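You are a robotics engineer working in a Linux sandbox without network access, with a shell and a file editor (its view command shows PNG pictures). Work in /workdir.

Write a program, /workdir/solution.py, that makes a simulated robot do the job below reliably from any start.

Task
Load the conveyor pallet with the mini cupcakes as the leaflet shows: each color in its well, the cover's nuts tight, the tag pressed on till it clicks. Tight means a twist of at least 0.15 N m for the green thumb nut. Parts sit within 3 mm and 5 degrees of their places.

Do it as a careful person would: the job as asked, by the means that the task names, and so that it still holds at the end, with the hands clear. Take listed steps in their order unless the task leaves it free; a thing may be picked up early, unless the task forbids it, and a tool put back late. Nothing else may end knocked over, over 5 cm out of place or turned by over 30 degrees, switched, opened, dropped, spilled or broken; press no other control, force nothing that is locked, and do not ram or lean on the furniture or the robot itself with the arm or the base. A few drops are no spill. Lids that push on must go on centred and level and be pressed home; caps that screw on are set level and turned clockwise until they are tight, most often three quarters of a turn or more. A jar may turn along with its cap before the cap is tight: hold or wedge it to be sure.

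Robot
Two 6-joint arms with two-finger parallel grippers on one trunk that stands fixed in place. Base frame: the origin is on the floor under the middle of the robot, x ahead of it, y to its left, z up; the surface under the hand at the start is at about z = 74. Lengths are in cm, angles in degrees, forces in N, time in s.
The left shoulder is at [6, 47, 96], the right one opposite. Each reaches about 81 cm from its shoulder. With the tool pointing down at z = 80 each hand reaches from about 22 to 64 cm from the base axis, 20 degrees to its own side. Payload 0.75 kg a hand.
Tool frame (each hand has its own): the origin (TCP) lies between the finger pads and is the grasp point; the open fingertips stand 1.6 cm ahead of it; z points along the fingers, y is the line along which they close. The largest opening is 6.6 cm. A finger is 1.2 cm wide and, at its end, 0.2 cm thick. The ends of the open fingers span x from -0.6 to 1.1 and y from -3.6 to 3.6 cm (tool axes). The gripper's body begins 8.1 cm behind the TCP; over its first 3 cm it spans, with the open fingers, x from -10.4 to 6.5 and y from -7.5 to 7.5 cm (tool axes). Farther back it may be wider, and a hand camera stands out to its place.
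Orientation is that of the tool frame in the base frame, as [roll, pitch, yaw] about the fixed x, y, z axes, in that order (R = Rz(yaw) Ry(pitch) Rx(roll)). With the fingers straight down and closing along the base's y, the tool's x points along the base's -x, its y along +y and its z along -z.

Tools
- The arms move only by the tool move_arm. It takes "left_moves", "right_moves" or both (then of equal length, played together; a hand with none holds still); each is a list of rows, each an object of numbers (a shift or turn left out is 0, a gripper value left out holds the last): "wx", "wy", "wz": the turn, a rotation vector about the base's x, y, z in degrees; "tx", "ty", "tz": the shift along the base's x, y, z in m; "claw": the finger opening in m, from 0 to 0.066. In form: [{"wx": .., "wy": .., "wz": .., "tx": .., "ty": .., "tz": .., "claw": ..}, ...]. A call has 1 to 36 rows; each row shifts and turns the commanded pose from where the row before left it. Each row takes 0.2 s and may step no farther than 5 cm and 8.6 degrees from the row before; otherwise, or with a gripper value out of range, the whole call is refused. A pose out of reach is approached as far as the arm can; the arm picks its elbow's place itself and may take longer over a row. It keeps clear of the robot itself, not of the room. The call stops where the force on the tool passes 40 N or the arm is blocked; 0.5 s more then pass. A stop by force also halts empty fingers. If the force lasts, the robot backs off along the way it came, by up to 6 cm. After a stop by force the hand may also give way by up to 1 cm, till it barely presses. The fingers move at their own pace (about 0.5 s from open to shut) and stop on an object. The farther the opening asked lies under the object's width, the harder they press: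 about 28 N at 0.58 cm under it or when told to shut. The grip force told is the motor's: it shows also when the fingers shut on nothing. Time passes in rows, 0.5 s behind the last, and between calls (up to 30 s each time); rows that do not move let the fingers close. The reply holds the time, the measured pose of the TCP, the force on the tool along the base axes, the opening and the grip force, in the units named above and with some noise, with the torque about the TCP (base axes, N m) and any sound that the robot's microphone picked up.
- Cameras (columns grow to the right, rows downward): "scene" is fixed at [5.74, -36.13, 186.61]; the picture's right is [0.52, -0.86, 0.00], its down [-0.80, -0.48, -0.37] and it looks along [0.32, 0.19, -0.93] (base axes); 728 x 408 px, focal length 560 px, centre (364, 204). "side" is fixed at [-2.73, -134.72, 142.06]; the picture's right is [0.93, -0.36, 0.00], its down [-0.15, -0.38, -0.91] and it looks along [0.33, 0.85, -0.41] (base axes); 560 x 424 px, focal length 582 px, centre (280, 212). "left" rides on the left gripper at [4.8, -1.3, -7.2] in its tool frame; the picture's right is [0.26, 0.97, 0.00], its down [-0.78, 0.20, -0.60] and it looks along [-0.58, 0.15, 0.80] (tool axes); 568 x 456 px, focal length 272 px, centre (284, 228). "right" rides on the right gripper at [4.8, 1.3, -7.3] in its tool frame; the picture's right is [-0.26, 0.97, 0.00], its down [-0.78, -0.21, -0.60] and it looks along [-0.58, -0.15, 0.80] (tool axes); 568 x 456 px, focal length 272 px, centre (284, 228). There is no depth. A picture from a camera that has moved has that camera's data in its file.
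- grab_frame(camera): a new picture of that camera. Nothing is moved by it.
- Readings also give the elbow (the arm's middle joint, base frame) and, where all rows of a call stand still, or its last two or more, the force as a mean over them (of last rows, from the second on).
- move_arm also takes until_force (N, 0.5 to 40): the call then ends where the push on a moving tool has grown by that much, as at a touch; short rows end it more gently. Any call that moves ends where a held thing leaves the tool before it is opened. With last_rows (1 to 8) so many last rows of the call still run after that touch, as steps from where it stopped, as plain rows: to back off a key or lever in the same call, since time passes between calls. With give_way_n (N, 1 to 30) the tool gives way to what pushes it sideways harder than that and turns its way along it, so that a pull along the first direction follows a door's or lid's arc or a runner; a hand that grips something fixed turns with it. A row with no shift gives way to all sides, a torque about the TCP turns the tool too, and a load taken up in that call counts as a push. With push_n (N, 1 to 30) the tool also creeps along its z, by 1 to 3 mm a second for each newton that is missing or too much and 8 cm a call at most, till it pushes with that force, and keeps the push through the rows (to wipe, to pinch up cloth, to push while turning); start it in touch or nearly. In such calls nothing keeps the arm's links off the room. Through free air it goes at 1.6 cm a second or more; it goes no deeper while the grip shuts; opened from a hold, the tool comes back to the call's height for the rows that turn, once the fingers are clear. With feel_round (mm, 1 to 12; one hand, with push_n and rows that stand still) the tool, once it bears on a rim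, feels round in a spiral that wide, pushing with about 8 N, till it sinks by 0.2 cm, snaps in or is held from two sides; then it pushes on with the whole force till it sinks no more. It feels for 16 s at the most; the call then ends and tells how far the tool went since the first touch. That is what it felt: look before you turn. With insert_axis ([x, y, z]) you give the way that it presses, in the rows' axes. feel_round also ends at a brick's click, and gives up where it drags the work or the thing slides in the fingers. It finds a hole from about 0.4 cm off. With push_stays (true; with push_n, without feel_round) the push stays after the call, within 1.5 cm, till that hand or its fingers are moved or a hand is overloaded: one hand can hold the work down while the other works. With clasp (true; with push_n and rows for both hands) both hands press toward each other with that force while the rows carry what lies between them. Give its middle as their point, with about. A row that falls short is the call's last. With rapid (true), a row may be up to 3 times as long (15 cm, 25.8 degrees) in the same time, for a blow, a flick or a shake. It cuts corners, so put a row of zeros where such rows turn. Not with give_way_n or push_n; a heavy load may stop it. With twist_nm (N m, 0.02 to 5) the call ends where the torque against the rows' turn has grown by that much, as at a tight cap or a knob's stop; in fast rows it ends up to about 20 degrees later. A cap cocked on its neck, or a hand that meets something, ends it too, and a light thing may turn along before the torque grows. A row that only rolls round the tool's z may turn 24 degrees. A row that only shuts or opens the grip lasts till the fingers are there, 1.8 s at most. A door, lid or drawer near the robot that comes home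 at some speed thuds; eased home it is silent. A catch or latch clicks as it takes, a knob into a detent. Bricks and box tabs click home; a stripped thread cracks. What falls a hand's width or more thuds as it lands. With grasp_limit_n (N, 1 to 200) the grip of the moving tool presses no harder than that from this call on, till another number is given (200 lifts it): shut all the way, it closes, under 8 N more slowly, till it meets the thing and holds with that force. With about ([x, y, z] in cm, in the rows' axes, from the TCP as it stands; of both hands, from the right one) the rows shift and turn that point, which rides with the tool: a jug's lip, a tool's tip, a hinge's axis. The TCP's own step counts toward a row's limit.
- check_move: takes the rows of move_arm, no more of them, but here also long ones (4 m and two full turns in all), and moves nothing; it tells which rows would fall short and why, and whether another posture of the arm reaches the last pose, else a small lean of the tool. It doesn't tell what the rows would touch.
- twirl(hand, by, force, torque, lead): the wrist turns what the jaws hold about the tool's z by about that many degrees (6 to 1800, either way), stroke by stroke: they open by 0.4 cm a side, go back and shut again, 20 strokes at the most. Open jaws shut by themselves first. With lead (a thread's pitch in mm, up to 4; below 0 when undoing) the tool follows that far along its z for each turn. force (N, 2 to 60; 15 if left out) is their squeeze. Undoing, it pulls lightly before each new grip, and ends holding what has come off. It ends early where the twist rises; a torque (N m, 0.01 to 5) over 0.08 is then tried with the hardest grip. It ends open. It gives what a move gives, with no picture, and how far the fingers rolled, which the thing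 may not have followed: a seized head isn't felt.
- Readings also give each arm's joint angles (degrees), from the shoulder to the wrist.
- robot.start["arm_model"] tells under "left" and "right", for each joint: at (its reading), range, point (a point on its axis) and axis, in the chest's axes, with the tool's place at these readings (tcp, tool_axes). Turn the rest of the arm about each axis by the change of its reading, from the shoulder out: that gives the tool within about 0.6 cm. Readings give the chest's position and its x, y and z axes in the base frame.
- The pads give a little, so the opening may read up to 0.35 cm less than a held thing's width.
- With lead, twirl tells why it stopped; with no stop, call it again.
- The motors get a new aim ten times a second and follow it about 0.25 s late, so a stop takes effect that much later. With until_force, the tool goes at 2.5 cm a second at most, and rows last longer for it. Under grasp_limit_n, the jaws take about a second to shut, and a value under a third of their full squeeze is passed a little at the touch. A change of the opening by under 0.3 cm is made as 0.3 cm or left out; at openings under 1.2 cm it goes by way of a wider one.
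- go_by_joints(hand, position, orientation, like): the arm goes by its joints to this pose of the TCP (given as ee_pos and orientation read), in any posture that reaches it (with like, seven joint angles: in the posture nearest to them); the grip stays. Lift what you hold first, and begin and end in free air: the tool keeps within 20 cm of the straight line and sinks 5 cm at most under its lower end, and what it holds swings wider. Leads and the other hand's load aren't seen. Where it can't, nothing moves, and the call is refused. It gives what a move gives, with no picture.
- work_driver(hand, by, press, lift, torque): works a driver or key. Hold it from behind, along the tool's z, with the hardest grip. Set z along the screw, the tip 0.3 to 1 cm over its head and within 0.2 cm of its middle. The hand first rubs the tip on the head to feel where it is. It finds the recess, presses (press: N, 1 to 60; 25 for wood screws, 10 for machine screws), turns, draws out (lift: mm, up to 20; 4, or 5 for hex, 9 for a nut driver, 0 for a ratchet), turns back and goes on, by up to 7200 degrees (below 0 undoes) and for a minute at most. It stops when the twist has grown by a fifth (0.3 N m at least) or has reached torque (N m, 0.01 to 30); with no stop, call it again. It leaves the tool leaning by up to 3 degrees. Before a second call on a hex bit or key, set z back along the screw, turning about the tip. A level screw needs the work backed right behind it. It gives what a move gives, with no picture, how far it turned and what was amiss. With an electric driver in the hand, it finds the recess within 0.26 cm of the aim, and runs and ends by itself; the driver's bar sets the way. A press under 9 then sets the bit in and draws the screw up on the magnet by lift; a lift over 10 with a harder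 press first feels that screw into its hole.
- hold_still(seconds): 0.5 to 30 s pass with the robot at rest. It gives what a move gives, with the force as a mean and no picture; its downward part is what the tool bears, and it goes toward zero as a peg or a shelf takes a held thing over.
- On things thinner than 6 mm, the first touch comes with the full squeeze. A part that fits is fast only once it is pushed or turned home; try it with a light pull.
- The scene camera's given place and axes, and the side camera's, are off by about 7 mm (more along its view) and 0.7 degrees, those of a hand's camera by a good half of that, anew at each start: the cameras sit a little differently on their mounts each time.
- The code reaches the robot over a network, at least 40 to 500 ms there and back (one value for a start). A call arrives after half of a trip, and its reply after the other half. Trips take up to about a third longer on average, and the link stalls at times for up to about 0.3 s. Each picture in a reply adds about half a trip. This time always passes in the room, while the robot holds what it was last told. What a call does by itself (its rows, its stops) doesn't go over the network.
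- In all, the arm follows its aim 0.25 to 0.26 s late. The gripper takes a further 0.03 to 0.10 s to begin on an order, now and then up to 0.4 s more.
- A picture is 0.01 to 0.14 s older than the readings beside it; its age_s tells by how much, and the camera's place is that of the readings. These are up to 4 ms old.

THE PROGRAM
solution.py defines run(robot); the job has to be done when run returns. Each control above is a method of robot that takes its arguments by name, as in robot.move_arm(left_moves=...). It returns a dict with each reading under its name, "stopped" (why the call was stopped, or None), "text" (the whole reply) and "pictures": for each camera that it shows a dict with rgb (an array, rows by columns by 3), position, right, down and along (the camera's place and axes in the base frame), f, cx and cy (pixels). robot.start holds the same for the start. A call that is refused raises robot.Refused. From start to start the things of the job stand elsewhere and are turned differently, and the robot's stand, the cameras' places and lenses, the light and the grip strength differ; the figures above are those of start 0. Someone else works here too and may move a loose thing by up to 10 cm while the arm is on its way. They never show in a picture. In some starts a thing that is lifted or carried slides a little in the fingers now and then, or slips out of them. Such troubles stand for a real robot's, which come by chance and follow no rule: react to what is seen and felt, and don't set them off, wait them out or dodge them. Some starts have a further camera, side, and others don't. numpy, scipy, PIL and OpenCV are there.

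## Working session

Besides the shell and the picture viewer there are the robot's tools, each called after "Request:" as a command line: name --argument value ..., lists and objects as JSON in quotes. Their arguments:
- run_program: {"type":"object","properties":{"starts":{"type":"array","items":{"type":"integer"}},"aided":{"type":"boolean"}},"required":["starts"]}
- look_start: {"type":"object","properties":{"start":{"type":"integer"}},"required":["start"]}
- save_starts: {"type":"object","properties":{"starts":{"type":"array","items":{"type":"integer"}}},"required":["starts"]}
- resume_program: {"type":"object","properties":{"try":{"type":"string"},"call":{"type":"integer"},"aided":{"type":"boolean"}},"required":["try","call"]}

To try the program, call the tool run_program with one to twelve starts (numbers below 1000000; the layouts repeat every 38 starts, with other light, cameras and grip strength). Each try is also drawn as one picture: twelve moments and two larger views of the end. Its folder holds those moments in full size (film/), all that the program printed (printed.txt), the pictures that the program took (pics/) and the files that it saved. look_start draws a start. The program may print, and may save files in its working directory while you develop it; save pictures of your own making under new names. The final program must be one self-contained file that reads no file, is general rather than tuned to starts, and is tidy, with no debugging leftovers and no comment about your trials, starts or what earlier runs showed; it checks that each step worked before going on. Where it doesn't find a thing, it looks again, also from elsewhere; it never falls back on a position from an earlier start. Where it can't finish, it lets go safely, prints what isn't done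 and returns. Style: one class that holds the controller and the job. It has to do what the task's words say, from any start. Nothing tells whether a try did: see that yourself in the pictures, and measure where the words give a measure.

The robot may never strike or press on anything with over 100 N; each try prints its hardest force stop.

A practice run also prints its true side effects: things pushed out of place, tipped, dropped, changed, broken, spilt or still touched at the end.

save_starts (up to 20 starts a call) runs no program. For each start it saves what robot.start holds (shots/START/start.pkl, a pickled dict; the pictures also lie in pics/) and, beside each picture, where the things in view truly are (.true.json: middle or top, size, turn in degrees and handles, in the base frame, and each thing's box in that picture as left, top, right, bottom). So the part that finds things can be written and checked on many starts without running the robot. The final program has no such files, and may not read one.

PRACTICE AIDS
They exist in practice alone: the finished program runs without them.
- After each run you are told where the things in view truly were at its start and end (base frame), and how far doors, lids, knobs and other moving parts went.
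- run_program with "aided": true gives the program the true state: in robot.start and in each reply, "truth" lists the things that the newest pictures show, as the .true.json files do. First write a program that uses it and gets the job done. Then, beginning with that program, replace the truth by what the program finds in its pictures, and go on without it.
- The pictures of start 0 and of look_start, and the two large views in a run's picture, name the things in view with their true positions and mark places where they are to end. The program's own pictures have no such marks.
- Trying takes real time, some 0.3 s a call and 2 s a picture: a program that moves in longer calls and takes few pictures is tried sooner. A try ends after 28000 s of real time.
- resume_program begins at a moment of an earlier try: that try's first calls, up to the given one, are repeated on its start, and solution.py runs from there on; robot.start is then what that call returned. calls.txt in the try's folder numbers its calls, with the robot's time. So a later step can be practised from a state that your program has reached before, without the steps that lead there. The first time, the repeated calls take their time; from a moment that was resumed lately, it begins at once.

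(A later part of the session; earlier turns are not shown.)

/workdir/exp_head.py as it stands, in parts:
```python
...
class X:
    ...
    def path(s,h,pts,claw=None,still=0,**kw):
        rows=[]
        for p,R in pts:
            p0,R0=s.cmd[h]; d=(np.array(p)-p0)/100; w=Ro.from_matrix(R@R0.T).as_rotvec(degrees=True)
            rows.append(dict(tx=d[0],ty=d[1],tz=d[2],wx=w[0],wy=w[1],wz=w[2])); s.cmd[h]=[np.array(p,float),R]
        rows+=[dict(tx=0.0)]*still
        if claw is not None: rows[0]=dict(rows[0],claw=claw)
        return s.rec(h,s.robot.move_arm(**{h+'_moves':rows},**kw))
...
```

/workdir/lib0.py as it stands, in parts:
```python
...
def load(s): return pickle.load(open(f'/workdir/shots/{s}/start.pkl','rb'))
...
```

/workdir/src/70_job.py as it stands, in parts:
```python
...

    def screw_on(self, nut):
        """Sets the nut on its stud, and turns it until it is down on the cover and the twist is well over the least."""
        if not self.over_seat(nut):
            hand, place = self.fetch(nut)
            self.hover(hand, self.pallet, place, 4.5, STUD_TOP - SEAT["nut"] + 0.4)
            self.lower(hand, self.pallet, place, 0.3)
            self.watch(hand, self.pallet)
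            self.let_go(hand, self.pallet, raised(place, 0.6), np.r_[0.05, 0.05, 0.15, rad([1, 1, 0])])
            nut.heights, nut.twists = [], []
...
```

```bash
cd /workdir && cat v.py; sed -n '/== press_on/,$p' runs/027_start0/log.txt | head -42 | cut -c1-190
```

```text
# v.py out.png cols [raw] run:n,n ...
from tools import *
a=sys.argv[1:]; out,cols=a[0],int(a[1]); raw='raw' in a; ims=[]
for x in a[2:]:
    if ':' not in x: continue
    r,ns=x.split(':'); L=rl(r)
    for n in ns.split(','):
        e=px(L[int(n)])
        if raw: e['fits']=[]
        ims.append(overlay(e,1,.8,r[-7:]+' #'+n))
sheet(ims,cols,out)
== press_on t1278 orange tag
== take t1278 orange tag right lean 6 cost 3.5
t1284 travel<park<take left [  1.   19.5 100. ] err [-0.03 -0.05 -0.08] [-0.1  0.1  0. ] F [-0.2, -0.3, -1.4] w 3.87 
t1289 travel<reach_for<take right [ 47.43 -34.3   85.06] err [-0.02  0.13  0.04] [-0.  -0.3 -0. ] F [-3.3, -1.0, -0.2] w 3.62 
   #163 reach_for right orange tag ok p0.91 l138 s0 true [48.7, -33.9, 74.9] tilt 0 off [-0.56 -0.18  0.  ]
t1292 reach_for<take<fetch right [ 47.83 -34.16  80.58] err [-0.11 -0.08 -0.05] [-0.4  0.   0.4] F [0.3, 0.6, 0.2] w 3.62 
   #164 reach_for right orange tag ok p0.94 l175 s1 true [48.7, -33.9, 74.9] tilt 0 off [-0.59 -0.18 -0.  ]
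t1295 reach_for<take<fetch right [ 48.26 -34.04  76.11] err [-0.01  0.07  0.02] [ 0.1 -0.3 -0.2] F [-4.7, -0.9, 0.0] w 3.62 
   #165 reach_for right orange tag ok p1.00 l236 s1 true [48.7, -33.9, 74.9] tilt 0 off [-0.56 -0.19 -0.  ]
GRIP right tag 2.27 13.4
t1300 take<fetch<press_on right [ 48.37 -34.06  79.16] err [-0.08 -0.04  0.14] [-0.1  0.1 -0. ] F [5.4, 2.3, -2.1] w 2.27 
   #166 watch right orange tag ok p1.00 l117 s1 true [48.6, -33.9, 77.8] tilt 0 off [-0.45 -0.23 -0.09] rel [ 0.55 -0.04  2.17] tl 0.0
t1306 travel<hover<press_on right [ 38.16 -19.04  81.93] err [ 0.18  0.06 -0.01] [ 0.1 -0.1  0. ] F [0.6, -0.7, 0.5] w 2.27 
   #167 watch right pallet ok p1.00 l465 s1 true [43.8, -5.4, 75.9] tilt 0 off [-0.25 -0.06  0.01]
   #167 watch right orange tag ok p1.00 l120 s2 true [38.4, -19.4, 80.8] tilt 0 off [-0.4  -0.01 -0.24] rel [ 0.5  -0.03  2.23] tl 0.2
t1309 hover<press_on<fill right [ 38.16 -19.09  78.68] err [-0.02 -0.01 -0.07] [-0.1  0.2 -0.1] F [-0.7, -0.7, -0.1] w 2.27 
   #168 watch right pallet ok p1.00 l458 s4 true [43.8, -5.4, 75.9] tilt 0 off [-0.24 -0.07  0.01]
   #168 watch right orange tag ok p1.00 l117 s2 true [38.6, -19.3, 77.6] tilt 0 off [-0.47 -0.04 -0.18] rel [ 0.49 -0.02  2.16] tl 0.5
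t1311 settle<hover<press_on right [ 38.18 -19.09  78.61] err [0.02 0.11 0.06] [ 0.1 -0.1 -0.2] F [-1.3, -1.2, -0.6] w 2.27 
t1313 settle<hover<press_on right [ 38.18 -19.09  78.61] err [ 0.11 -0.02  0.02] [ 0.  -0.2  0.2] F [0.5, 0.5, -1.7] w 2.27 
t1314 settle<hover<press_on right [ 38.18 -19.09  78.61] err [-0.05 -0.07 -0.03] [-0.   0.1 -0.1] F [2.3, 2.4, -1.3] w 2.27 
t1316 lower<press_on<fill right [ 38.17 -19.09  77.41] err [-0.1  -0.1  -0.47] [-0.2  0.4 -0. ] F [-3.5, -2.6, 5.8] w 2.27 
   #169 watch right pallet ok p1.00 l448 s1 true [43.8, -5.4, 75.9] tilt 0 off [-0.24 -0.07  0.01]
   #169 watch right orange tag ok p1.00 l118 s3 true [38.7, -19.2, 76.9] tilt 7 off [-0.43 -0.04 -0.23] rel [0.49 0.01 2.08] tl 0.3
t1320 rise<press_on<fill right [ 38.23 -18.87  81.9 ] err [0.13 0.15 0.11] [ 0.1 -0.1  0. ] F [-2.1, -1.3, -2.2] w 3.68 
   #170 check_seat right pallet ok p0.99 l597 s1 true [43.8, -5.4, 75.9] tilt 0 off [-0.24 -0.06  0.01]
   #170 check_seat right orange tag ok p1.00 l179 s2 true [38.6, -19.3, 76.2] tilt 0 off [-0.42 -0.07 -0.24] rel [13.83 -5.6   1.05] tl 0.5
t1326 travel<reach_for<press_on right [ 37.27 -21.03  88.02] err [-0.07  0.08  0.05] [-0.1  0.1 -0.1] F [0.6, -0.3, -0.4] w 0.0 
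   #171 reach_for right orange tag ok p1.00 l130 s3 true [38.6, -19.3, 76.2] tilt 0 off [-0.41 -0.04 -0.29] rel [13.8  -5.59  1.  ] tl 0.4
t1328 reach_for<press_on<fill right [ 37.71 -20.19  83.57] err [-0.17 -0.03 -0.05] [-0.   0.2 -0. ] F [1.5, -0.6, -1.4] w 0.0 
   #172 reach_for right orange tag ok p1.00 l162 s2 true [38.6, -19.3, 76.2] tilt 0 off [-0.4  -0.04 -0.33] rel [13.79 -5.59  0.96] tl 0.6
t1331 reach_for<press_on<fill right [ 38.17 -19.35  79.13] err [0.02 0.08 0.02] [-0.1 -0.2 -0. ] F [-2.0, 0.5, -1.2] w 0.0 
   #173 reach_for right orange tag ok p1.00 l134 s2 true [38.6, -19.3, 76.2] tilt 0 off [-0.39 -0.04 -0.32] rel [13.79 -5.58  0.97] tl 0.5
t1332 settle<reach_for<press_on right [ 38.18 -19.36  79.13] err [-0.08 -0.03 -0.06] [-0.1  0.  -0.1] F [-0.6, -1.1, -0.1] w 0.0 
t1334 settle<reach_for<press_on right [ 38.18 -19.36  79.13] err [ 0.1  -0.03  0.03] [ 0.1 -0.1  0. ] F [0.8, 0.5, -1.8] w 0.0 
t1336 settle<reach_for<press_on right [ 38.18 -19.36  79.13] err [-0.03  0.01 -0.02] [ 0.1  0.1 -0.3] F [-0.6, -1.3, -1.8] w 0.0 
t1337 press_on<fill<attempt right [ 38.21 -19.37  78.7 ] err [-0.04 -0.01 -0.13] [-0.1  0.1  0. ] F [-0.2, -0.4, 0.3] w 0.0 
t1339 press_on<fill<attempt right [ 38.25 -19.35  78.83] err [0.14 0.04 0.06] [ 0.1 -0.4 -0. ] F [-1.8, -1.4, 5.3] w 0.0 push 14
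t1340 press_on<fill<attempt right [ 38.12 -19.39  78.77] err [0.01 0.01 0.03] [-0.1 -0.1  0.1] F [1.6, 1.5, 9.8] w 0.0 push 21
t1342 press_on<fill<attempt right [ 38.11 -19.4   78.74] err [0.02 0.06 0.  ] [ 0.2 -0.1  0.1] F [1.5, 0.2, 12.5] w 0.0 push 28
t1343 press_on<fill<attempt right [ 38.09 -19.46  78.74] err [-0.01 -0.01  0.02] [ 0.1 -0.  -0. ] F [1.1, -0.5, 16.2] w 0.0 push 35
t1345 press_on<fill<attempt right [ 38.1  -19.45  78.72] err [0.02 0.   0.01] [ 0.  -0.1  0. ] F [3.5, 3.4, 20.7] w 0.0 push 42
```

```bash
cd /workdir && python3 v.py v/a.png 2 raw 027_start0:169,170,173 026_start26:22
```

```text
(no output)
```

View /workdir/v/a.png

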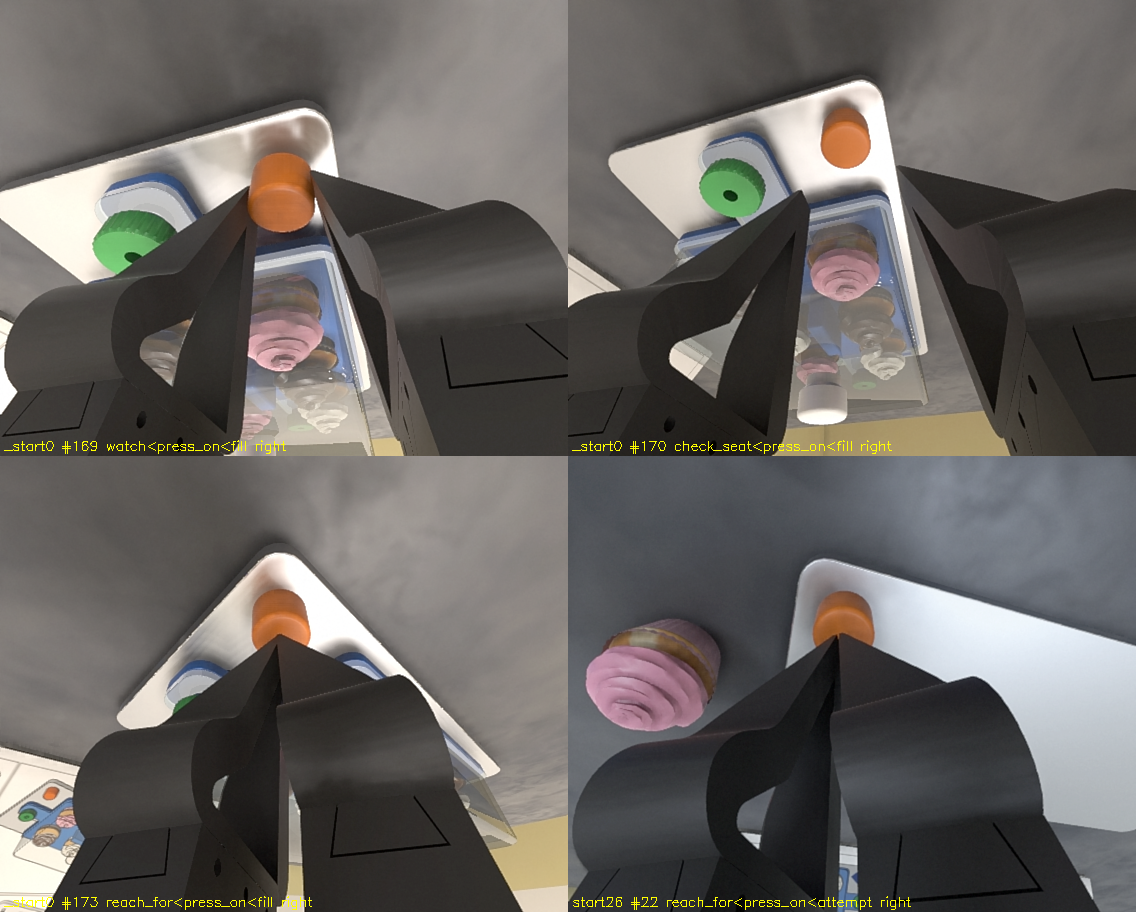

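```bash
cd /workdir && sed -n '/== screw_on/,/== press_on/p' runs/027_start8/log.txt | grep "ROLL\|green nut\|==" | sed 's/screw_on //; s/green nut//' | awk '/ROLL/{printf "%s\n",$0; next}{printf "%s | ", substr($0,1,120)}' | cut -c1-260 | sed -n '1,75p'
```

```text
== t701  | == take t701  left lean 0 cost 3.8 |    #134 reach_for left  ok p1.00 l156 s0 true [44.7, 22.6, 74.8] tilt 0 off [-0.57  0.09  0.  ] |    #135 reach_for left  ok p1.00 l196 s0 true [44.7, 22.6, 74.8] tilt 0 off [-0.57  0.09  0.  ] |    #136 reach_fo
   #142 left  ok p1.00 l239 s2 true [46.4, 10.1, 78.3] tilt 0 off [-0.62  0.16 -0.1 ] rel [-13.65   0.04   3.39] tl 0.6 | ROLL left (48, 4, 15) 0.11 w 2.66 lag 0.27 F [4.1, -2.8, -0.1]
   #143 left  ok p1.00 l236 s3 true [46.4, 10.1, 78.3] tilt 0 off [-0.62  0.15 -0.16] rel [-13.64   0.04   3.33] tl 0.6 | ROLL left (48, 4, 15) 0.14 w 2.58 lag 0.29 F [-1.0, 1.9, 0.1]
   #144 left  ok p0.97 l229 s3 true [46.4, 10.1, 78.2] tilt 0 off [-0.64  0.16 -0.11] rel [-13.65   0.04   3.29] tl 0.7 | ROLL left (48, 4, 15) 0.1 w 2.58 lag 0.37 F [-0.6, 0.1, 0.7]
   #145 left  ok p1.00 l239 s3 true [46.4, 10.1, 78.2] tilt 0 off [-0.65  0.17 -0.14] rel [-13.65   0.04   3.25] tl 0.6 | ROLL left (48, 4, 15) 0.1 w 2.58 lag 0.14 F [0.3, -0.6, 0.8]
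   #146 left  ok p1.00 l243 s3 true [46.4, 10.1, 78.1] tilt 0 off [-0.64  0.16 -0.09] rel [-13.65   0.03   3.21] tl 0.6 | ROLL left (48, 4, 15) 0.13 w 2.58 lag 0.15 F [0.0, 1.7, -0.9]
   #147 left  ok p1.00 l243 s3 true [46.4, 10.1, 78.1] tilt 0 off [-0.64  0.2  -0.15] rel [-13.65   0.04   3.14] tl 0.6 | ROLL left (48, 4, 15) 0.12 w 2.58 lag 0.20 F [-3.5, 3.1, 0.2]
   #148 left  ok p0.97 l238 s3 true [46.4, 10.1, 78.0] tilt 0 off [-0.67  0.17 -0.09] rel [-13.65   0.04   3.1 ] tl 0.6 | ROLL left (48, 4, 15) 0.16 w 2.6 lag 0.50 F [-0.9, 2.0, 0.0]
   #149 left  ok p1.00 l248 s3 true [46.4, 10.1, 78.0] tilt 0 off [-0.67  0.18 -0.14] rel [-13.66   0.04   3.05] tl 0.6 | ROLL left (48, 4, 15) 0.09 w 2.69 lag 0.21 F [2.7, -0.5, 0.4]
   #150 left  ok p1.00 l230 s4 true [46.4, 10.1, 77.9] tilt 0 off [-0.68  0.18 -0.1 ] rel [-13.65   0.04   3.  ] tl 0.6 | ROLL left (48, 4, 15) 0.08 w 2.6 lag 0.22 F [-5.1, 4.9, 0.6]
   #151 left  ok p1.00 l238 s4 true [46.3, 10.1, 77.9] tilt 0 off [-0.59  0.18 -0.15] rel [-13.65   0.03   2.94] tl 0.6 | ROLL left (48, 4, 15) 0.1 w 2.68 lag 0.18 F [3.5, -3.1, -0.3]
   #152 left  ok p1.00 l242 s4 true [46.3, 10.1, 77.8] tilt 0 off [-0.6   0.19 -0.1 ] rel [-13.65   0.04   2.89] tl 0.5 | ROLL left (48, 4, 15) 0.03 w 2.63 lag -0.05 F [-3.2, 2.5, 0.2]
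   #153 left  ok p1.00 l244 s5 true [46.3, 10.1, 77.8] tilt 0 off [-0.61  0.19 -0.15] rel [-13.66   0.03   2.85] tl 0.5 | ROLL left (48, 4, 15) 0.11 w 2.5 lag 0.14 F [-5.6, 7.6, -0.8]
   #154 left  ok p0.94 l221 s4 true [46.3, 10.1, 77.8] tilt 0 off [-0.62  0.23 -0.15] rel [-13.67   0.03   2.85] tl 0.5 | ROLL left (48, 4, 15) 0.2 w 2.46 lag 0.22 F [-1.0, 2.5, 1.0]
   #155 left  ok p1.00 l237 s5 true [46.3, 10.1, 77.8] tilt 0 off [-0.63  0.2  -0.16] rel [-13.65   0.04   2.83] tl 0.6 | ROLL left (48, 4, 15) 0.2 w 2.53 lag 0.30 F [0.2, 1.5, 1.4]
   #156 left  ok p0.97 l241 s5 true [46.3, 10.1, 77.8] tilt 0 off [-0.65  0.22 -0.15] rel [-13.66   0.03   2.85] tl 0.5 | ROLL left (48, 4, 15) 0.18 w 2.51 lag 0.67 F [1.5, 0.2, -0.2]
   #157 left  ok p1.00 l258 s5 true [46.3, 10.1, 77.8] tilt 0 off [-0.66  0.23 -0.15] rel [-13.66   0.04   2.85] tl 0.6 | ROLL left (48, 4, 15) 0.15 w 2.51 lag 0.29 F [3.9, -1.6, -0.5]
   #158 left  ok p0.97 l258 s5 true [46.3, 10.2, 77.8] tilt 0 off [-0.67  0.13 -0.16] rel [-13.66   0.04   2.83] tl 0.6 | ROLL left (48, 4, 15) 0.22 w 2.5 lag 0.30 F [2.9, -0.5, -0.2]
   #159 left  ok p1.00 l245 s5 true [46.3, 10.2, 77.8] tilt 0 off [-0.67  0.14 -0.14] rel [-13.66   0.04   2.85] tl 0.5 | ROLL left (48, 1, 25) 0.19 w 2.5 lag 0.61 F [-1.5, 1.4, -0.2]
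   #160 left  ok p1.00 l231 s4 true [46.3, 10.2, 77.8] tilt 0 off [-0.68  0.14 -0.14] rel [-13.66   0.03   2.85] tl 0.5 | ROLL left (48, 1, 25) 0.24 w 2.48 lag 0.31 F [2.4, -1.5, -0.1]
   #161 left  ok p1.00 l233 s5 true [46.3, 10.2, 77.8] tilt 0 off [-0.7   0.14 -0.15] rel [-13.66   0.04   2.84] tl 0.6 | ROLL left (48, 1, 25) 0.26 w 2.48 lag 0.12 F [2.1, 0.4, -0.9]
   #162 left  ok p1.00 l222 s5 true [46.2, 10.2, 77.8] tilt 0 off [-0.59  0.16 -0.16] rel [-13.65   0.04   2.84] tl 0.5 | ROLL left (48, 1, 25) 0.26 w 2.4 lag 0.49 F [-6.3, 8.7, 0.8]
   #163 left  ok p1.00 l229 s4 true [46.2, 10.2, 77.8] tilt 0 off [-0.54  0.1  -0.16] rel [-13.66   0.03   2.84] tl 0.5 | ROLL left (48, 1, 25) 0.22 w 2.41 lag 0.42 F [-3.7, 5.2, 0.2]
   #164 left  ok p1.00 l228 s4 true [46.2, 10.2, 77.8] tilt 0 off [-0.62  0.16 -0.14] rel [-13.65   0.03   2.85] tl 0.6 | ROLL left (48, 1, 25) 0.18 w 2.53 lag 0.53 F [1.2, -0.6, 0.1]
   #165 left  ok p1.00 l258 s5 true [46.2, 10.2, 77.8] tilt 0 off [-0.62  0.14 -0.15] rel [-13.66   0.04   2.85] tl 0.6 | ROLL left (48, 1, 25) 0.24 w 2.51 lag 0.52 F [-3.3, 5.0, 0.5]
   #166 left  ok p1.00 l244 s5 true [46.2, 10.2, 77.8] tilt 0 off [-0.61  0.16 -0.16] rel [-13.66   0.04   2.84] tl 0.6 | ROLL left (48, 1, 25) 0.24 w 2.53 lag 0.62 F [-1.8, 4.1, 0.2]
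   #167 left  ok p1.00 l257 s5 true [46.2, 10.2, 77.8] tilt 0 off [-0.62  0.15 -0.15] rel [-13.66   0.04   2.84] tl 0.6 | ROLL left (48, 1, 25) 0.21 w 2.5 lag 0.62 F [-6.7, 7.7, 1.3]
   #168 left  ok p1.00 l236 s4 true [46.2, 10.2, 77.8] tilt 0 off [-0.63  0.14 -0.14] rel [-13.66   0.03   2.85] tl 0.5 | ROLL left (48, 1, 25) 0.24 w 2.5 lag 0.38 F [0.9, 0.4, -0.2]
   #169 left  ok p0.97 l255 s5 true [46.2, 10.2, 77.8] tilt 0 off [-0.65  0.14 -0.15] rel [-13.66   0.04   2.85] tl 0.6 | ROLL left (48, 1, 25) 0.25 w 2.54 lag 0.51 F [3.4, -2.6, -0.2]
   #170 left  ok p0.97 l257 s4 true [46.2, 10.2, 77.8] tilt 0 off [-0.65  0.15 -0.15] rel [-13.66   0.04   2.85] tl 0.5 | ROLL left (48, 1, 25) 0.24 w 2.52 lag 0.64 F [4.5, -1.6, -0.5]
== FAILED RuntimeError("the nut doesn't get tight") | == MISHAP the nut doesn't get tight | == WITHDRAW | == survey t1286 |    #171 recheck left  ok p1.00 l118 s0 true [46.2, 10.2, 77.8] tilt 0 off [-0.64  0.14 -0.16] rel [-13.66   0.03   2.84] |    #172 searc
   #177 left  ok p1.00 l245 s0 true [46.2, 10.2, 77.8] tilt 0 off [-0.66  0.04 -0.23] rel [-13.63   0.05   2.77] tl 0.6 | ROLL left (48, 1, 25) 0.2 w 2.5 lag 0.64 F [-0.5, 2.9, -0.2]
   #178 left  ok p1.00 l236 s0 true [46.2, 10.2, 77.8] tilt 0 off [-0.69  0.04 -0.2 ] rel [-13.63   0.04   2.79] tl 0.7 | ROLL left (48, 1, 25) 0.15 w 2.52 lag 0.39 F [-0.1, 1.0, 1.2]
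   #179 left  ok p1.00 l232 s0 true [46.1, 10.2, 77.8] tilt 0 off [-0.57  0.05 -0.21] rel [-13.63   0.04   2.79] tl 0.7 | ROLL left (48, 1, 25) 0.19 w 2.54 lag 0.35 F [4.3, -2.9, 1.2]
   #180 left  ok p1.00 l255 s0 true [46.1, 10.2, 77.8] tilt 0 off [-0.58  0.06 -0.21] rel [-13.63   0.04   2.79] tl 0.7 | ROLL left (48, 1, 25) 0.24 w 2.52 lag 0.17 F [-0.9, 1.1, 1.7]
   #181 left  ok p1.00 l259 s0 true [46.1, 10.2, 77.8] tilt 0 off [-0.59  0.03 -0.21] rel [-13.63   0.04   2.79] tl 0.7 | ROLL left (48, 1, 25) 0.18 w 2.5 lag 0.55 F [-0.1, 1.9, 0.0]
   #182 left  ok p1.00 l232 s0 true [46.1, 10.2, 77.8] tilt 0 off [-0.6   0.04 -0.21] rel [-13.63   0.05   2.79] tl 0.7 | ROLL left (48, 1, 25) 0.21 w 2.5 lag 0.08 F [0.8, 0.5, 0.1]
   #183 left  ok p1.00 l253 s0 true [46.1, 10.2, 77.8] tilt 0 off [-0.58  0.06 -0.21] rel [-13.63   0.04   2.79] tl 0.7 | ROLL left (48, 1, 25) 0.18 w 2.5 lag 0.36 F [1.7, 0.0, 0.7]
   #184 left  ok p1.00 l254 s0 true [46.1, 10.2, 77.8] tilt 0 off [-0.58  0.05 -0.21] rel [-13.63   0.04   2.79] tl 0.7 | ROLL left (48, 1, 25) 0.18 w 2.56 lag 0.37 F [4.0, -1.9, -0.2]
   #185 left  ok p1.00 l243 s0 true [46.1, 10.2, 77.8] tilt 0 off [-0.59  0.06 -0.21] rel [-13.63   0.04   2.79] tl 0.7 | ROLL left (48, 1, 25) 0.15 w 2.56 lag 0.61 F [0.9, -0.5, -0.1]
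   #186 left  ok p1.00 l254 s0 true [46.1, 10.2, 77.8] tilt 0 off [-0.59  0.04 -0.2 ] rel [-13.63   0.04   2.79] tl 0.7 | ROLL left (48, 1, 25) 0.22 w 2.54 lag 0.55 F [0.4, 1.3, 0.5]
   #187 left  ok p1.00 l242 s0 true [46.1, 10.2, 77.8] tilt 0 off [-0.6   0.05 -0.21] rel [-13.63   0.04   2.79] tl 0.7 | ROLL left (48, 1, 25) 0.18 w 2.56 lag 0.61 F [1.9, -0.6, 1.7]
   #188 left  ok p1.00 l251 s0 true [46.1, 10.2, 77.8] tilt 0 off [-0.6   0.04 -0.21] rel [-13.63   0.04   2.79] tl 0.7 | ROLL left (48, 1, 25) -0.01 w 1.54 lag 0.18 F [4.8, -1.9, -0.6]
   #189 left  ok p1.00 l208 s0 true [46.1, 10.1, 77.8] tilt 0 off [-0.6   0.12 -0.18] rel [-13.63   0.04   2.82] tl 0.7 | ROLL left (48, 1, 25) 0.17 w 2.52 lag 0.35 F [5.9, -3.5, 0.7]
   #190 left  ok p1.00 l255 s0 true [46.1, 10.1, 77.8] tilt 0 off [-0.59  0.1  -0.21] rel [-13.63   0.05   2.78] tl 0.7 | ROLL left (48, 1, 25) 0.09 w 2.05 lag 0.10 F [-0.2, 5.1, -0.3]
   #191 left  ok p1.00 l224 s0 true [46.1, 10.1, 77.8] tilt 0 off [-0.61  0.12 -0.2 ] rel [-13.63   0.05   2.8 ] tl 0.7 | ROLL left (48, 1, 25) 0.08 w 2.11 lag 0.39 F [1.2, 2.6, 0.1]
   #192 left  ok p1.00 l224 s0 true [46.1, 10.1, 77.8] tilt 0 off [-0.6  0.1 -0.2] rel [-13.63   0.05   2.8 ] tl 0.7 | ROLL left (48, 1, 25) 0.17 w 2.57 lag 0.32 F [8.3, -5.4, 0.1]
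   #193 left  ok p1.00 l251 s0 true [46.1, 10.1, 77.8] tilt 0 off [-0.61  0.11 -0.2 ] rel [-13.63   0.05   2.79] tl 0.7 | ROLL left (48, 1, 25) 0.21 w 2.47 lag 0.53 F [4.9, -3.5, 0.9]
   #194 left  ok p1.00 l231 s0 true [46.1, 10.1, 77.8] tilt 0 off [-0.62  0.12 -0.2 ] rel [-13.63   0.05   2.8 ] tl 0.7 | ROLL left (48, 1, 25) 0.01 w 2.52 lag -0.12 F [-3.2, 4.6, -0.2]
   #195 left  ok p1.00 l240 s0 true [46.1, 10.1, 77.8] tilt 0 off [-0.63  0.11 -0.19] rel [-13.63   0.04   2.8 ] tl 0.7 | ROLL left (48, 1, 25) 0.14 w 2.5 lag 0.75 F [0.4, 1.2, 0.0]
   #196 left  ok p1.00 l218 s0 true [46.1, 10.1, 77.8] tilt 0 off [-0.62  0.13 -0.19] rel [-13.63   0.05   2.81] tl 0.7 | ROLL left (48, 1, 25) 0.19 w 2.57 lag 0.39 F [3.4, -1.8, -0.2]
   #197 left  ok p1.00 l232 s0 true [46.1, 10.1, 77.8] tilt 0 off [-0.62  0.11 -0.2 ] rel [-13.63   0.04   2.8 ] tl 0.7 | ROLL left (48, 1, 25) 0.16 w 2.48 lag 0.71 F [4.2, -1.7, -0.4]
   #198 left  ok p1.00 l229 s0 true [46.1, 10.1, 77.8] tilt 0 off [-0.63  0.1  -0.19] rel [-13.63   0.04   2.81] tl 0.7 | ROLL left (48, 1, 25) 0.19 w 2.45 lag 0.51 F [3.1, -1.2, 0.7]
   #199 left  ok p1.00 l256 s0 true [46.1, 10.1, 77.8] tilt 0 off [-0.62  0.11 -0.19] rel [-13.63   0.04   2.8 ] tl 0.6 | ROLL left (48, 1, 25) 0.1 w 1.91 lag 0.46 F [7.2, -1.4, 2.3]
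   #200 left  ok p1.00 l221 s0 true [46.1, 10.1, 77.8] tilt 0 off [-0.63  0.12 -0.2 ] rel [-13.63   0.05   2.8 ] tl 0.7 | ROLL left (48, 1, 25) 0.04 w 2.06 lag 0.29 F [-1.1, 5.5, -0.3]
   #201 left  ok p1.00 l207 s0 true [46.1, 10.1, 77.8] tilt 0 off [-0.66  0.11 -0.19] rel [-13.63   0.04   2.81] tl 0.7 | ROLL left (48, 1, 25) 0.17 w 2.58 lag 0.43 F [5.4, -3.9, -0.4]
   #202 left  ok p0.97 l232 s0 true [46.1, 10.1, 77.8] tilt 0 off [-0.68  0.12 -0.2 ] rel [-13.63   0.05   2.8 ] tl 0.7 | ROLL left (48, 1, 25) 0.07 w 2.1 lag 0.39 F [-1.7, 5.2, 0.4]
   #203 left  ok p1.00 l223 s1 true [46.1, 10.1, 77.8] tilt 0 off [-0.68  0.15 -0.2 ] rel [-13.63   0.05   2.8 ] tl 0.7 | ROLL left (48, 1, 25) 0.13 w 2.1 lag 0.66 F [2.6, 2.3, -0.1]
   #204 left  ok p1.00 l207 s0 true [46.1, 10.1, 77.8] tilt 0 off [-0.69  0.12 -0.19] rel [-13.63   0.05   2.81] tl 0.7 | ROLL left (48, 1, 25) 0.21 w 2.54 lag 0.38 F [5.7, -3.7, 1.2]
   #205 left  ok p1.00 l258 s0 true [46.1, 10.1, 77.8] tilt 0 off [-0.68  0.11 -0.2 ] rel [-13.63   0.04   2.8 ] tl 0.7 | ROLL left (48, 1, 25) 0.14 w 2.59 lag 0.22 F [0.6, -0.2, -0.1]
== FAILED RuntimeError("the nut doesn't get tight") | == MISHAP the nut doesn't get tight | == WITHDRAW | == survey t1693 |    #206 recheck left  ok p1.00 l119 s0 true [46.1, 10.1, 77.8] tilt 0 off [-0.66  0.1  -0.19] rel [-13.64   0.05   2.81] |    #207 searc
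   #212 left  ok p1.00 l236 s0 true [46.0, 10.1, 77.8] tilt 0 off [-0.62  0.06 -0.21] rel [-13.62   0.05   2.79] tl 0.6 | ROLL left (48, 1, 25) 0.13 w 2.59 lag 0.49 F [-0.5, 2.3, -0.7]
   #213 left  ok p1.00 l238 s0 true [46.0, 10.1, 77.8] tilt 0 off [-0.63  0.06 -0.21] rel [-13.62   0.05   2.79] tl 0.6 | ROLL left (48, 1, 25) 0.21 w 2.54 lag 0.36 F [1.4, -0.7, -0.2]
   #214 left  ok p1.00 l233 s0 true [46.0, 10.1, 77.8] tilt 0 off [-0.63  0.06 -0.21] rel [-13.62   0.05   2.78] tl 0.6 | ROLL left (48, 1, 25) 0.15 w 2.54 lag 0.18 F [-5.4, 5.3, 0.9]
   #215 left  ok p1.00 l254 s0 true [46.0, 10.1, 77.8] tilt 0 off [-0.64  0.07 -0.21] rel [-13.62   0.05   2.79] tl 0.6 | ROLL left (48, 1, 25) 0.16 w 2.5 lag 0.13 F [3.6, -1.4, 0.9]
   #216 left  ok p1.00 l255 s0 true [46.0, 10.1, 77.8] tilt 0 off [-0.64  0.07 -0.22] rel [-13.62   0.05   2.78] tl 0.6 | ROLL left (48, 1, 25) 0.21 w 2.54 lag 0.67 F [4.3, -0.7, 0.0]
   #217 left  ok p1.00 l235 s0 true [46.0, 10.1, 77.8] tilt 0 off [-0.65  0.07 -0.21] rel [-13.62   0.05   2.79] tl 0.6 | ROLL left (48, 1, 25) 0.15 w 2.48 lag 0.20 F [9.3, -6.6, 1.7]
   #218 left  ok p1.00 l230 s0 true [46.0, 10.1, 77.8] tilt 0 off [-0.65  0.08 -0.21] rel [-13.62   0.05   2.79] tl 0.6 | ROLL left (48, 1, 25) 0.4 w 2.1 lag 0.82 F [5.7, -2.5, 1.6]
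   #219 check_seat left  ok p1.00 l185 s0 true [46.0, 10.1, 77.8] tilt 0 off [-0.66  0.07 -0.22] rel [-13.62   0.05   2. | == t1816  | == take t1816  right lean 0 cost 4.1 |    #220 reach_for right  ok p1.00 l146 s0 true [30.8, 3.9, 74.8] tilt 0 off [-0.65  0.
   #228 right  ok p1.00 l216 s1 true [44.0, -17.2, 78.3] tilt 0 off [-0.73  0.16 -0.05] rel [13.67  0.02  3.44] tl 0.3 | ROLL right (48, 4, 15) 0.17 w 2.7 lag 0.55 F [0.8, 0.1, 0.7]
   #229 right  ok p1.00 l214 s1 true [44.0, -17.2, 78.3] tilt 0 off [-0.74  0.18 -0.08] rel [13.67  0.02  3.4 ] tl 0.4 | ROLL right (48, 4, 15) 0.16 w 2.68 lag 0.68 F [-0.8, -1.7, -1.2]
   #230 right  ok p1.00 l221 s1 true [44.0, -17.2, 78.2] tilt 0 off [-0.75  0.17 -0.05] rel [13.67  0.02  3.34] tl 0.3 | ROLL right (48, 4, 15) 0.13 w 2.62 lag 0.65 F [4.1, 3.4, 0.0]
   #231 right  ok p1.00 l216 s1 true [44.0, -17.2, 78.2] tilt 0 off [-0.76  0.19 -0.1 ] rel [13.67  0.01  3.29] tl 0.4 | ROLL right (48, 4, 15) 0.09 w 2.57 lag 0.48 F [5.3, 2.4, 0.1]
   #232 right  ok p1.00 l213 s1 true [43.9, -17.2, 78.1] tilt 0 off [-0.69  0.16 -0.06] rel [13.67  0.02  3.22] tl 0.3 | ROLL right (48, 4, 15) 0.17 w 2.66 lag 0.69 F [4.6, 3.1, 0.1]
   #233 right  ok p1.00 l214 s1 true [44.0, -17.2, 78.1] tilt 0 off [-0.78  0.18 -0.09] rel [13.67  0.02  3.2 ] tl 0.3 | ROLL right (48, 4, 15) 0.12 w 2.7 lag 0.84 F [0.5, -0.1, -0.7]
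```

```bash
cd /workdir && for n in 0 1 2 4 6 8 9 11 12 24; do echo -n "$n: "; grep "ROLL\|== screw" runs/027_start$n/log.txt | awk '/==/{printf "\n   "; next} {printf "%s%s%s ", ($4=="1,"?"H":""), $6, ($4=="1,"?"/"$8:"")}' | cut -c1-200; echo; done; grep "GRIP.*\(nest\|cover\|stud\)" runs/027_start*/log.txt | awk '{print $1,$2,$5}' | sed 's/runs.027_start//; s/.log.txt:GRIP//' | sort -u | tr '\n' ';'; sed -n '1,3p;455,480p' runs/027_start8/calls.txt | cut -c1-150
```

```text
0: 
   0.14 0.1 0.11 0.12 0.09 0.17 0.16 0.1 0.13 0.07 0.18 0.22 H0.23/2.59 H0.25/2.24 H0.29/2.21 H0.25/2.21 H0.45/2.62 
   0.17 0.1 0.13 0.14 0.12 0.15 0.11 0.12 0.13 0.15 0.11 0.33 H0.02/2.3 H0.05/2.3 H0.24/2.5 H0.21/2.5 H0.22/2.56 H0.34/2.46 

1: 
   0.13 0.15 0.15 0.13 0.16 0.12 0.1 0.12 0.12 0.12 0.07 0.23 0.09 -0.06 -0.04 0.1 0.29 H-0.09/2.36 H0.39/2.55 
   0.05 0.07 0.06 0.1 0.09 0.08 0.09 0.06 0.21 H0.17/2.66 H0.15/2.58 H0.05/2.55 H0.1/2.66 H0.06/2.62 H0.04/2.55 H0.07/2.66 H0.07/2.62 H0.08/2.55 H0.14/2.66 H0.29/2.66 

2: 
   0.15 0.1 0.11 0.11 0.16 0.14 0.14 0.11 0.12 0.17 0.16 0.24 H0.64/2.57 
   
   0.13 0.19 0.12 0.15 0.08 0.15 0.16 0.18 0.14 0.17 0.18 0.34 H0.52/2.64 

4: 
   0.07 0.09 0.05 0.11 0.05 0.13 0.14 0.09 0.07 0.1 0.09 0.25 H0.5/2.56 
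   0.19 0.17 0.14 0.17 0.16 0.16 0.11 0.16 0.1 0.11 0.16 0.13 0.28 H0.47/2.64 

6: 
   0.17 0.16 0.16 0.12 0.11 0.14 0.13 0.12 0.14 0.13 0.19 0.26 H0.22/2.63 H0.39/2.68 
   0.12 0.07 0.06 0.16 0.17 0.09 0.15 0.09 0.15 0.15 0.11 0.3 H0.5/2.52 

8: 
   0.13 0.11 0.14 0.1 0.1 0.13 0.12 0.16 0.09 0.08 0.1 0.03 0.11 0.2 0.2 0.18 0.15 0.22 H0.19/2.5 H0.24/2.48 H0.26/2.48 H0.26/2.4 H0.22/2.41 H0.18/2.53 H0.24/2.51 H0.24/2.53 H0.21/2.5 H0.24/2.5 H0.25/
   H0.12/2.63 H0.2/2.5 H0.15/2.52 H0.19/2.54 H0.24/2.52 H0.18/2.5 H0.21/2.5 H0.18/2.5 H0.18/2.56 H0.15/2.56 H0.22/2.54 H0.18/2.56 H-0.01/1.54 H0.17/2.52 H0.09/2.05 H0.08/2.11 H0.17/2.57 H0.21/2.47 H0.
   H0.11/2.5 H0.13/2.59 H0.21/2.54 H0.15/2.54 H0.16/2.5 H0.21/2.54 H0.15/2.48 H0.4/2.1 
   0.08 0.17 0.16 0.13 0.09 0.17 0.12 0.16 0.17 0.15 0.15 0.33 H0.46/2.65 

9: 
   0.15 0.12 0.19 0.15 0.14 0.13 0.16 0.16 0.15 0.16 0.18 0.16 0.05 0.36 H0.22/2.53 H0.25/2.53 H0.29/2.52 H0.26/2.53 H0.17/2.58 H0.24/2.52 H0.13/2.59 H0.29/2.52 H0.15/2.59 H0.32/2.53 H0.28/2.52 H0.27/
   0.14 0.08 0.18 0.13 0.13 0.13 0.11 0.13 0.14 0.07 0.14 0.18 0.25 H0.42/2.64 

11: 
   0.12 0.06 0.1 0.12 0.11 0.07 0.06 0.13 0.12 0.1 0.05 0.28 H0.47/2.52 
   0.12 0.16 0.09 0.17 0.02 0.07 0.12 0.13 0.08 0.15 0.1 0.31 H0.5/2.57 

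12: 
   0.13 0.12 0.1 0.04 0.13 0.07 0.13 0.12 0.11 0.1 0.09 0.12 0.25 H0.53/2.37 
   0.12 0.13 0.13 0.11 0.14 0.12 0.15 0.11 0.11 0.13 0.14 0.26 H0.55/2.65 

24: 
   0.12 0.1 0.15 0.07 0.08 0.12 0.11 0.13 0.12 0.11 0.14 0.14 0.17 0.13 0.09 0.17 0.18 0.04 0.08 0.13 -0.07 0.07 0.1 0.06 0.24 H0.05/2.52 H0.46/2.62 
   0.15 0.11 0.15 0.07 0.12 0.07 0.06 0.13 0.11 0.08 0.11 0.08 0.31 H0.37/2.58 

0 left 27.8;0 left 27.9;0 right 27.6;0 right 27.7;1 left 27.1;1 right 26.8;1 right 27.1;1 right 27.5;10 left 23.9;10 right 24.0;10 right 24.2;11 left 28.1;11 left 28.2;11 right 27.7;11 right 27.9;12 left 26.9;12 left 27.1;12 right 27.2;2 left 27.2;2 left 27.5;2 right 26.2;2 right 26.9;24 left 31.7;24 left 32.0;24 right 31.6;24 right 31.8;4 left 26.6;4 left 27.4;4 right 26.7;4 right 27.1;5 left 29.8;5 right 29.9;5 right 30.4;6 left 22.0;6 left 22.1;6 left 22.2;6 right 21.7;6 right 22.2;8 left 32.8;8 left 33.0;8 right 32.9;8 right 33.0;8 right 33.3;9 left 32.7;9 left 33.0;9 right 33.1;9 right 33.4;1 0.9 s go_by_joints
2 5.7 s move_arm
3 6.6 s go_by_joints
455 895.7 s move_arm
456 906.6 s move_arm
457 907.8 s move_arm
458 908.1 s grab_frame
459 914.6 s move_arm
460 916.1 s move_arm
461 926.8 s move_arm
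462 928.0 s move_arm
463 928.2 s grab_frame
464 934.7 s move_arm
465 936.3 s move_arm
466 937.9 s move_arm
467 948.7 s move_arm
468 949.9 s move_arm
469 950.1 s grab_frame
470 956.7 s move_arm
471 958.2 s move_arm
472 959.8 s move_arm
473 971.2 s move_arm
474 972.3 s move_arm
475 972.6 s grab_frame
476 979.0 s move_arm
477 980.6 s move_arm
478 982.1 s move_arm
479 993.7 s move_arm
480 995.2 s move_arm
```

```bash
cd /workdir && python3 v.py v/a.png 3 027_start8:160,189,230 027_start24:$(grep "screw_on left green nut" runs/027_start24/log.txt | sed -n '3p' | awk '{print substr($1,2)}') 027_start2:$(grep "screw_on left green nut" runs/027_start2/log.txt | sed -n '12p' | awk '{print substr($1,2)}') 027_start4:$(grep "screw_on left green nut" runs/027_start4/log.txt | sed -n '12p' | awk '{print substr($1,2)}'); grep "screw_on left green nut" runs/027_start24/log.txt | cut -c1-150 | awk '{print $1,$10,$11,$12,$14,$(NF-4),$(NF-3),$(NF-2)}' | tr '\n' ';'
```

```text
#108 true [45.6, 9.2, tilt [-13.68 0.04 3.52];#109 true [45.6, 9.2, tilt [-13.67 0.02 3.45];#110 true [45.6, 9.2, tilt [-13.67 0.03 3.38];#111 true [45.6, 9.2, tilt [-13.67 0.04 3.33];#112 true [45.6, 9.2, tilt [-13.67 0.03 3.28];#113 true [45.5, 9.2, tilt [-13.67 0.04 3.22];#114 true [45.5, 9.2, tilt 0.02 3.2 ];#115 true [45.6, 9.2, tilt [-13.67 0.04 3.13];#116 true [45.6, 9.2, tilt 0.03 3.1 ];#117 true [45.6, 9.2, tilt [-13.68 0.03 3.03];#118 true [45.6, 9.2, tilt [-13.68 0.03 2.99];#119 true [45.6, 9.2, tilt [-13.68 0.03 2.93];#120 true [45.6, 9.2, tilt [-13.68 0.03 2.89];#121 true [45.6, 9.3, tilt 0.03 2.9 ];#122 true [45.6, 9.3, tilt 0.03 2.9 ];#123 true [45.6, 9.3, tilt 0.03 2.9 ];#124 true [45.6, 9.3, tilt [-13.68 0.04 2.91];#125 true [45.6, 9.3, tilt [-13.68 0.03 2.92];#126 true [45.7, 9.3, tilt [-13.67 0.03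 2.91];#127 true [45.8, 9.2, tilt [-13.67 0.03 2.91];#128 true [46.1, 9.2, tilt [-13.68 0.03 2.91];#129 true [46.2, 9.2, tilt 0.04 2.9 ];#130 true [46.2, 9.1, tilt 0.04 2.9 ];#131 true [46.3, 9.1, tilt [-13.68 0.01 2.95];#132 true [46.3, 9.1, tilt [-13.68 0.03 2.91];#133 true [46.3, 9.1, tilt [-13.68 0.02 2.91];#134 true [46.3, 9.1, tilt [-13.68 0.02 2.92];
```

View /workdir/v/a.png

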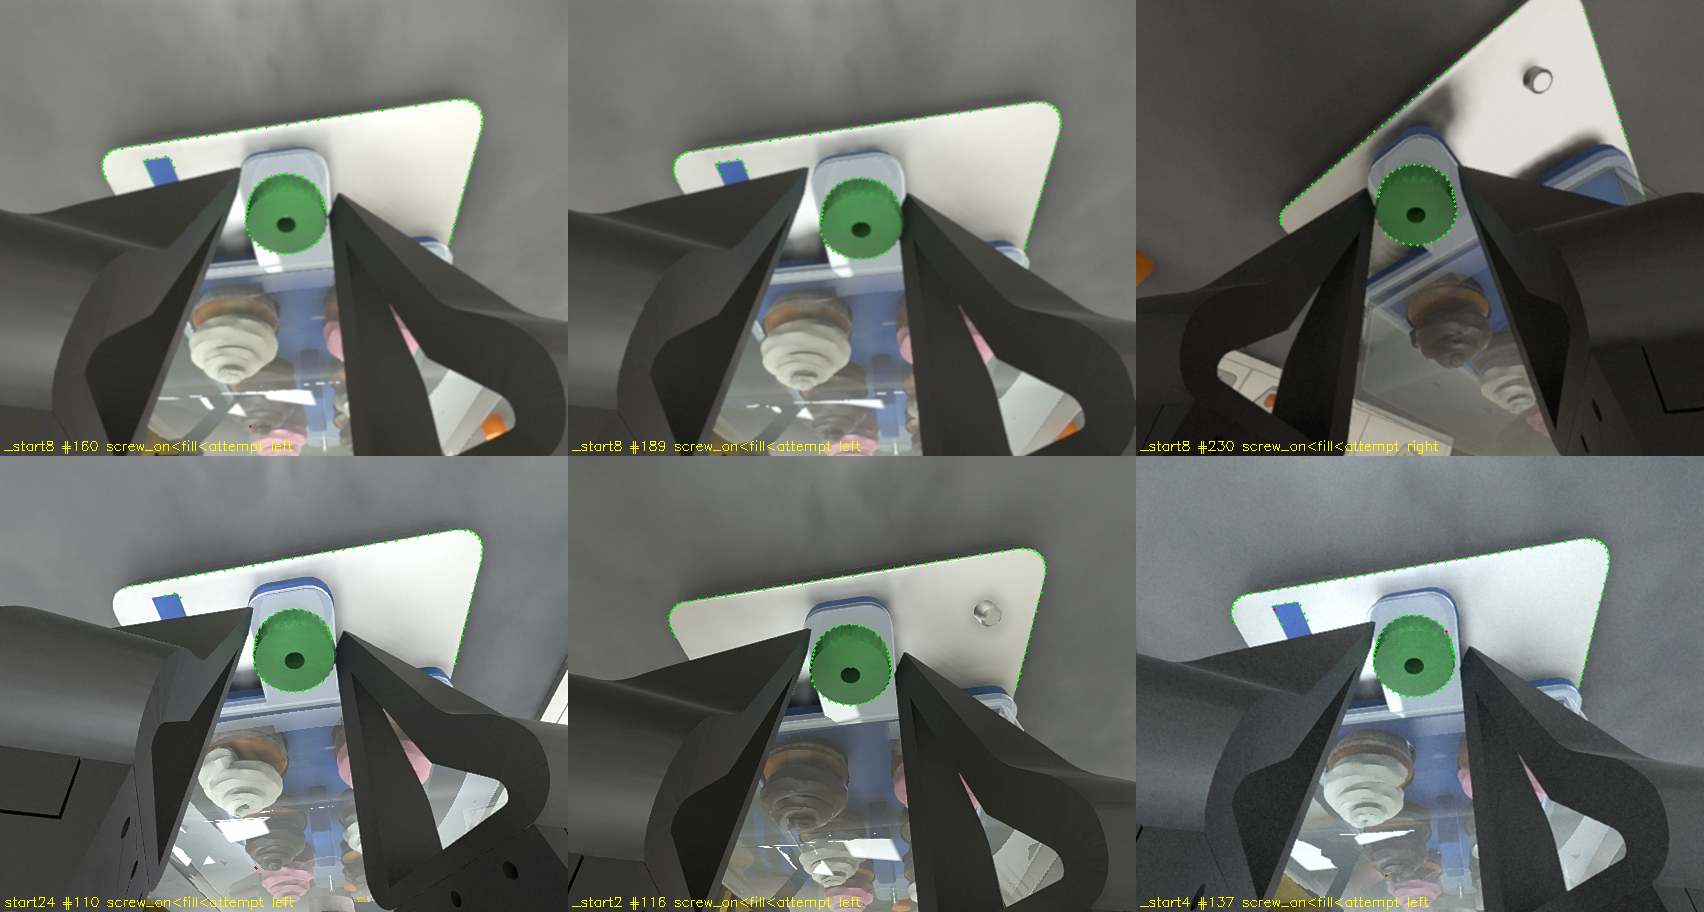

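```bash
cd /workdir && cat > st.py <<'EOF'
import re,sys,glob,collections,numpy as np
np.set_printoptions(suppress=True,precision=2)
D=collections.defaultdict(list)
for f in sum((glob.glob('runs/%s*/log.txt'%r) for r in sys.argv[1:]),[]):
    pal=None
    for l in open(f):
        m=re.match(r'\s+#(\d+) (\S+) (\S+) (?:\w+ )?(\w+) ok .*true (\[.*?\]) tilt (\d+) off \[(.*?)\](?: rel \[(.*?)\])?',l)
        if not m: continue
        off=np.array(m[7].split(),float)
        if m[4]=='pallet': pal=(m[1],off); continue
        if m[8] and pal and pal[0]==m[1]: D[m[2],m[4],m[3]].append(np.r_[off-pal[1],eval(m[5])[2]])
for k in sorted(D): a=np.array(D[k]); print(k,len(a),'mean',a.mean(0),'sd',a.std(0))
EOF
python3 st.py 027; grep -n "PALLET_TOP" src/*.py | cut -c1-150; python3 -c "
import json;print([a for a in json.load(open('shots/0/pics/000_scene.true.json' if __import__('os').path.exists('shots/0/pics/000_scene.true.json') else __import__('glob').glob('shots/0/**/*scene.true.json',recursive=True)[0])) ][:1])"
```

```text
('check_seat', 'cover', 'right') 10 mean [-0.02 -0.05 -0.08 80.5 ] sd [0.06 0.05 0.06 0.  ]
('check_seat', 'cupcake', 'left') 19 mean [-0.03 -0.02 -0.02 77.9 ] sd [0.06 0.06 0.06 0.  ]
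('check_seat', 'cupcake', 'right') 49 mean [-0.03 -0.05 -0.04 77.9 ] sd [0.09 0.06 0.04 0.  ]
('check_seat', 'nest', 'left') 31 mean [-0.   -0.04 -0.08 77.8 ] sd [0.05 0.05 0.02 0.  ]
('check_seat', 'nest', 'right') 59 mean [ 0.01 -0.02 -0.09 77.8 ] sd [0.05 0.05 0.02 0.  ]
('check_seat', 'nut', 'left') 10 mean [ 0.01 -0.03 -0.15 77.8 ] sd [0.1  0.03 0.04 0.  ]
('check_seat', 'nut', 'right') 10 mean [ 0.01  0.02 -0.12 77.8 ] sd [0.1  0.04 0.05 0.  ]
('check_seat', 'tag', 'left') 2 mean [ 0.06 -0.04 -0.15 76.15] sd [0.   0.01 0.01 0.05]
('check_seat', 'tag', 'right') 16 mean [ 0.04 -0.03 -0.2  76.18] sd [0.11 0.06 0.04 0.12]
('ear_height', 'cover', 'right') 57 mean [-0.   -0.05 -0.06 82.59] sd [0.06 0.07 0.07 2.32]
('ear_height', 'nest', 'left') 104 mean [-0.03 -0.04 -0.05 79.2 ] sd [0.07 0.07 0.04 1.52]
('ear_height', 'nest', 'right') 56 mean [-0.01 -0.01 -0.08 77.8 ] sd [0.04 0.05 0.01 0.  ]
('recheck', 'nut', 'left') 2 mean [ 0.06 -0.06 -0.18 77.8 ] sd [0.02 0.04 0.01 0.  ]
('recheck', 'tag', 'right') 9 mean [-0.03  0.05 -0.27 76.2 ] sd [0.08 0.04 0.11 0.  ]
('screw_on', 'nut', 'left') 226 mean [ 0.01 -0.03 -0.13 77.97] sd [0.1  0.05 0.05 0.21]
('screw_on', 'nut', 'right') 144 mean [ 0.02  0.02 -0.09 78.05] sd [0.1  0.04 0.04 0.19]
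('watch', 'cupcake', 'left') 37 mean [ 0.09 -0.   -0.17 81.28] sd [0.11 0.09 0.11 1.66]
('watch', 'cupcake', 'right') 94 mean [ 0.06 -0.01 -0.16 81.26] sd [0.13 0.08 0.12 1.64]
('watch', 'nest', 'left') 38 mean [-0.01 -0.01 -0.08 77.8 ] sd [0.05 0.05 0.02 0.  ]
('watch', 'nest', 'right') 96 mean [ 0.01 -0.03 -0.09 77.8 ] sd [0.04 0.04 0.02 0.  ]
('watch', 'nut', 'left') 30 mean [ 0.01 -0.07 -0.15 80.01] sd [0.1  0.05 0.04 1.75]
('watch', 'nut', 'right') 30 mean [ 0.06  0.05 -0.12 80.02] sd [0.11 0.06 0.05 1.76]
('watch', 'tag', 'left') 3 mean [ 0.04 -0.08 -0.24 78.27] sd [0.04 0.02 0.03 1.53]
('watch', 'tag', 'right') 27 mean [ 0.01  0.   -0.17 78.27] sd [0.11 0.06 0.06 1.81]
src/40_parts.py:6:PALLET_TOP = 1.0
src/40_parts.py:10:SEAT = {"cupcake": PALLET_TOP, "tag": 1.2, "nest": 1.95, "cover": 2.52, "nut": 3.0}      # heights over the table
src/40_parts.py:78:        return [("light", *flat_edge(outline, PALLET_TOP)) for outline in (PALLET_OUTLINE, ARROW[::-1])]
src/55_survey.py:82:        target = min(apply(self.pose(self.pallet), [(9, -2, PALLET_TOP), (-9, -2, PALLET_TOP)]),
['time_s']
```

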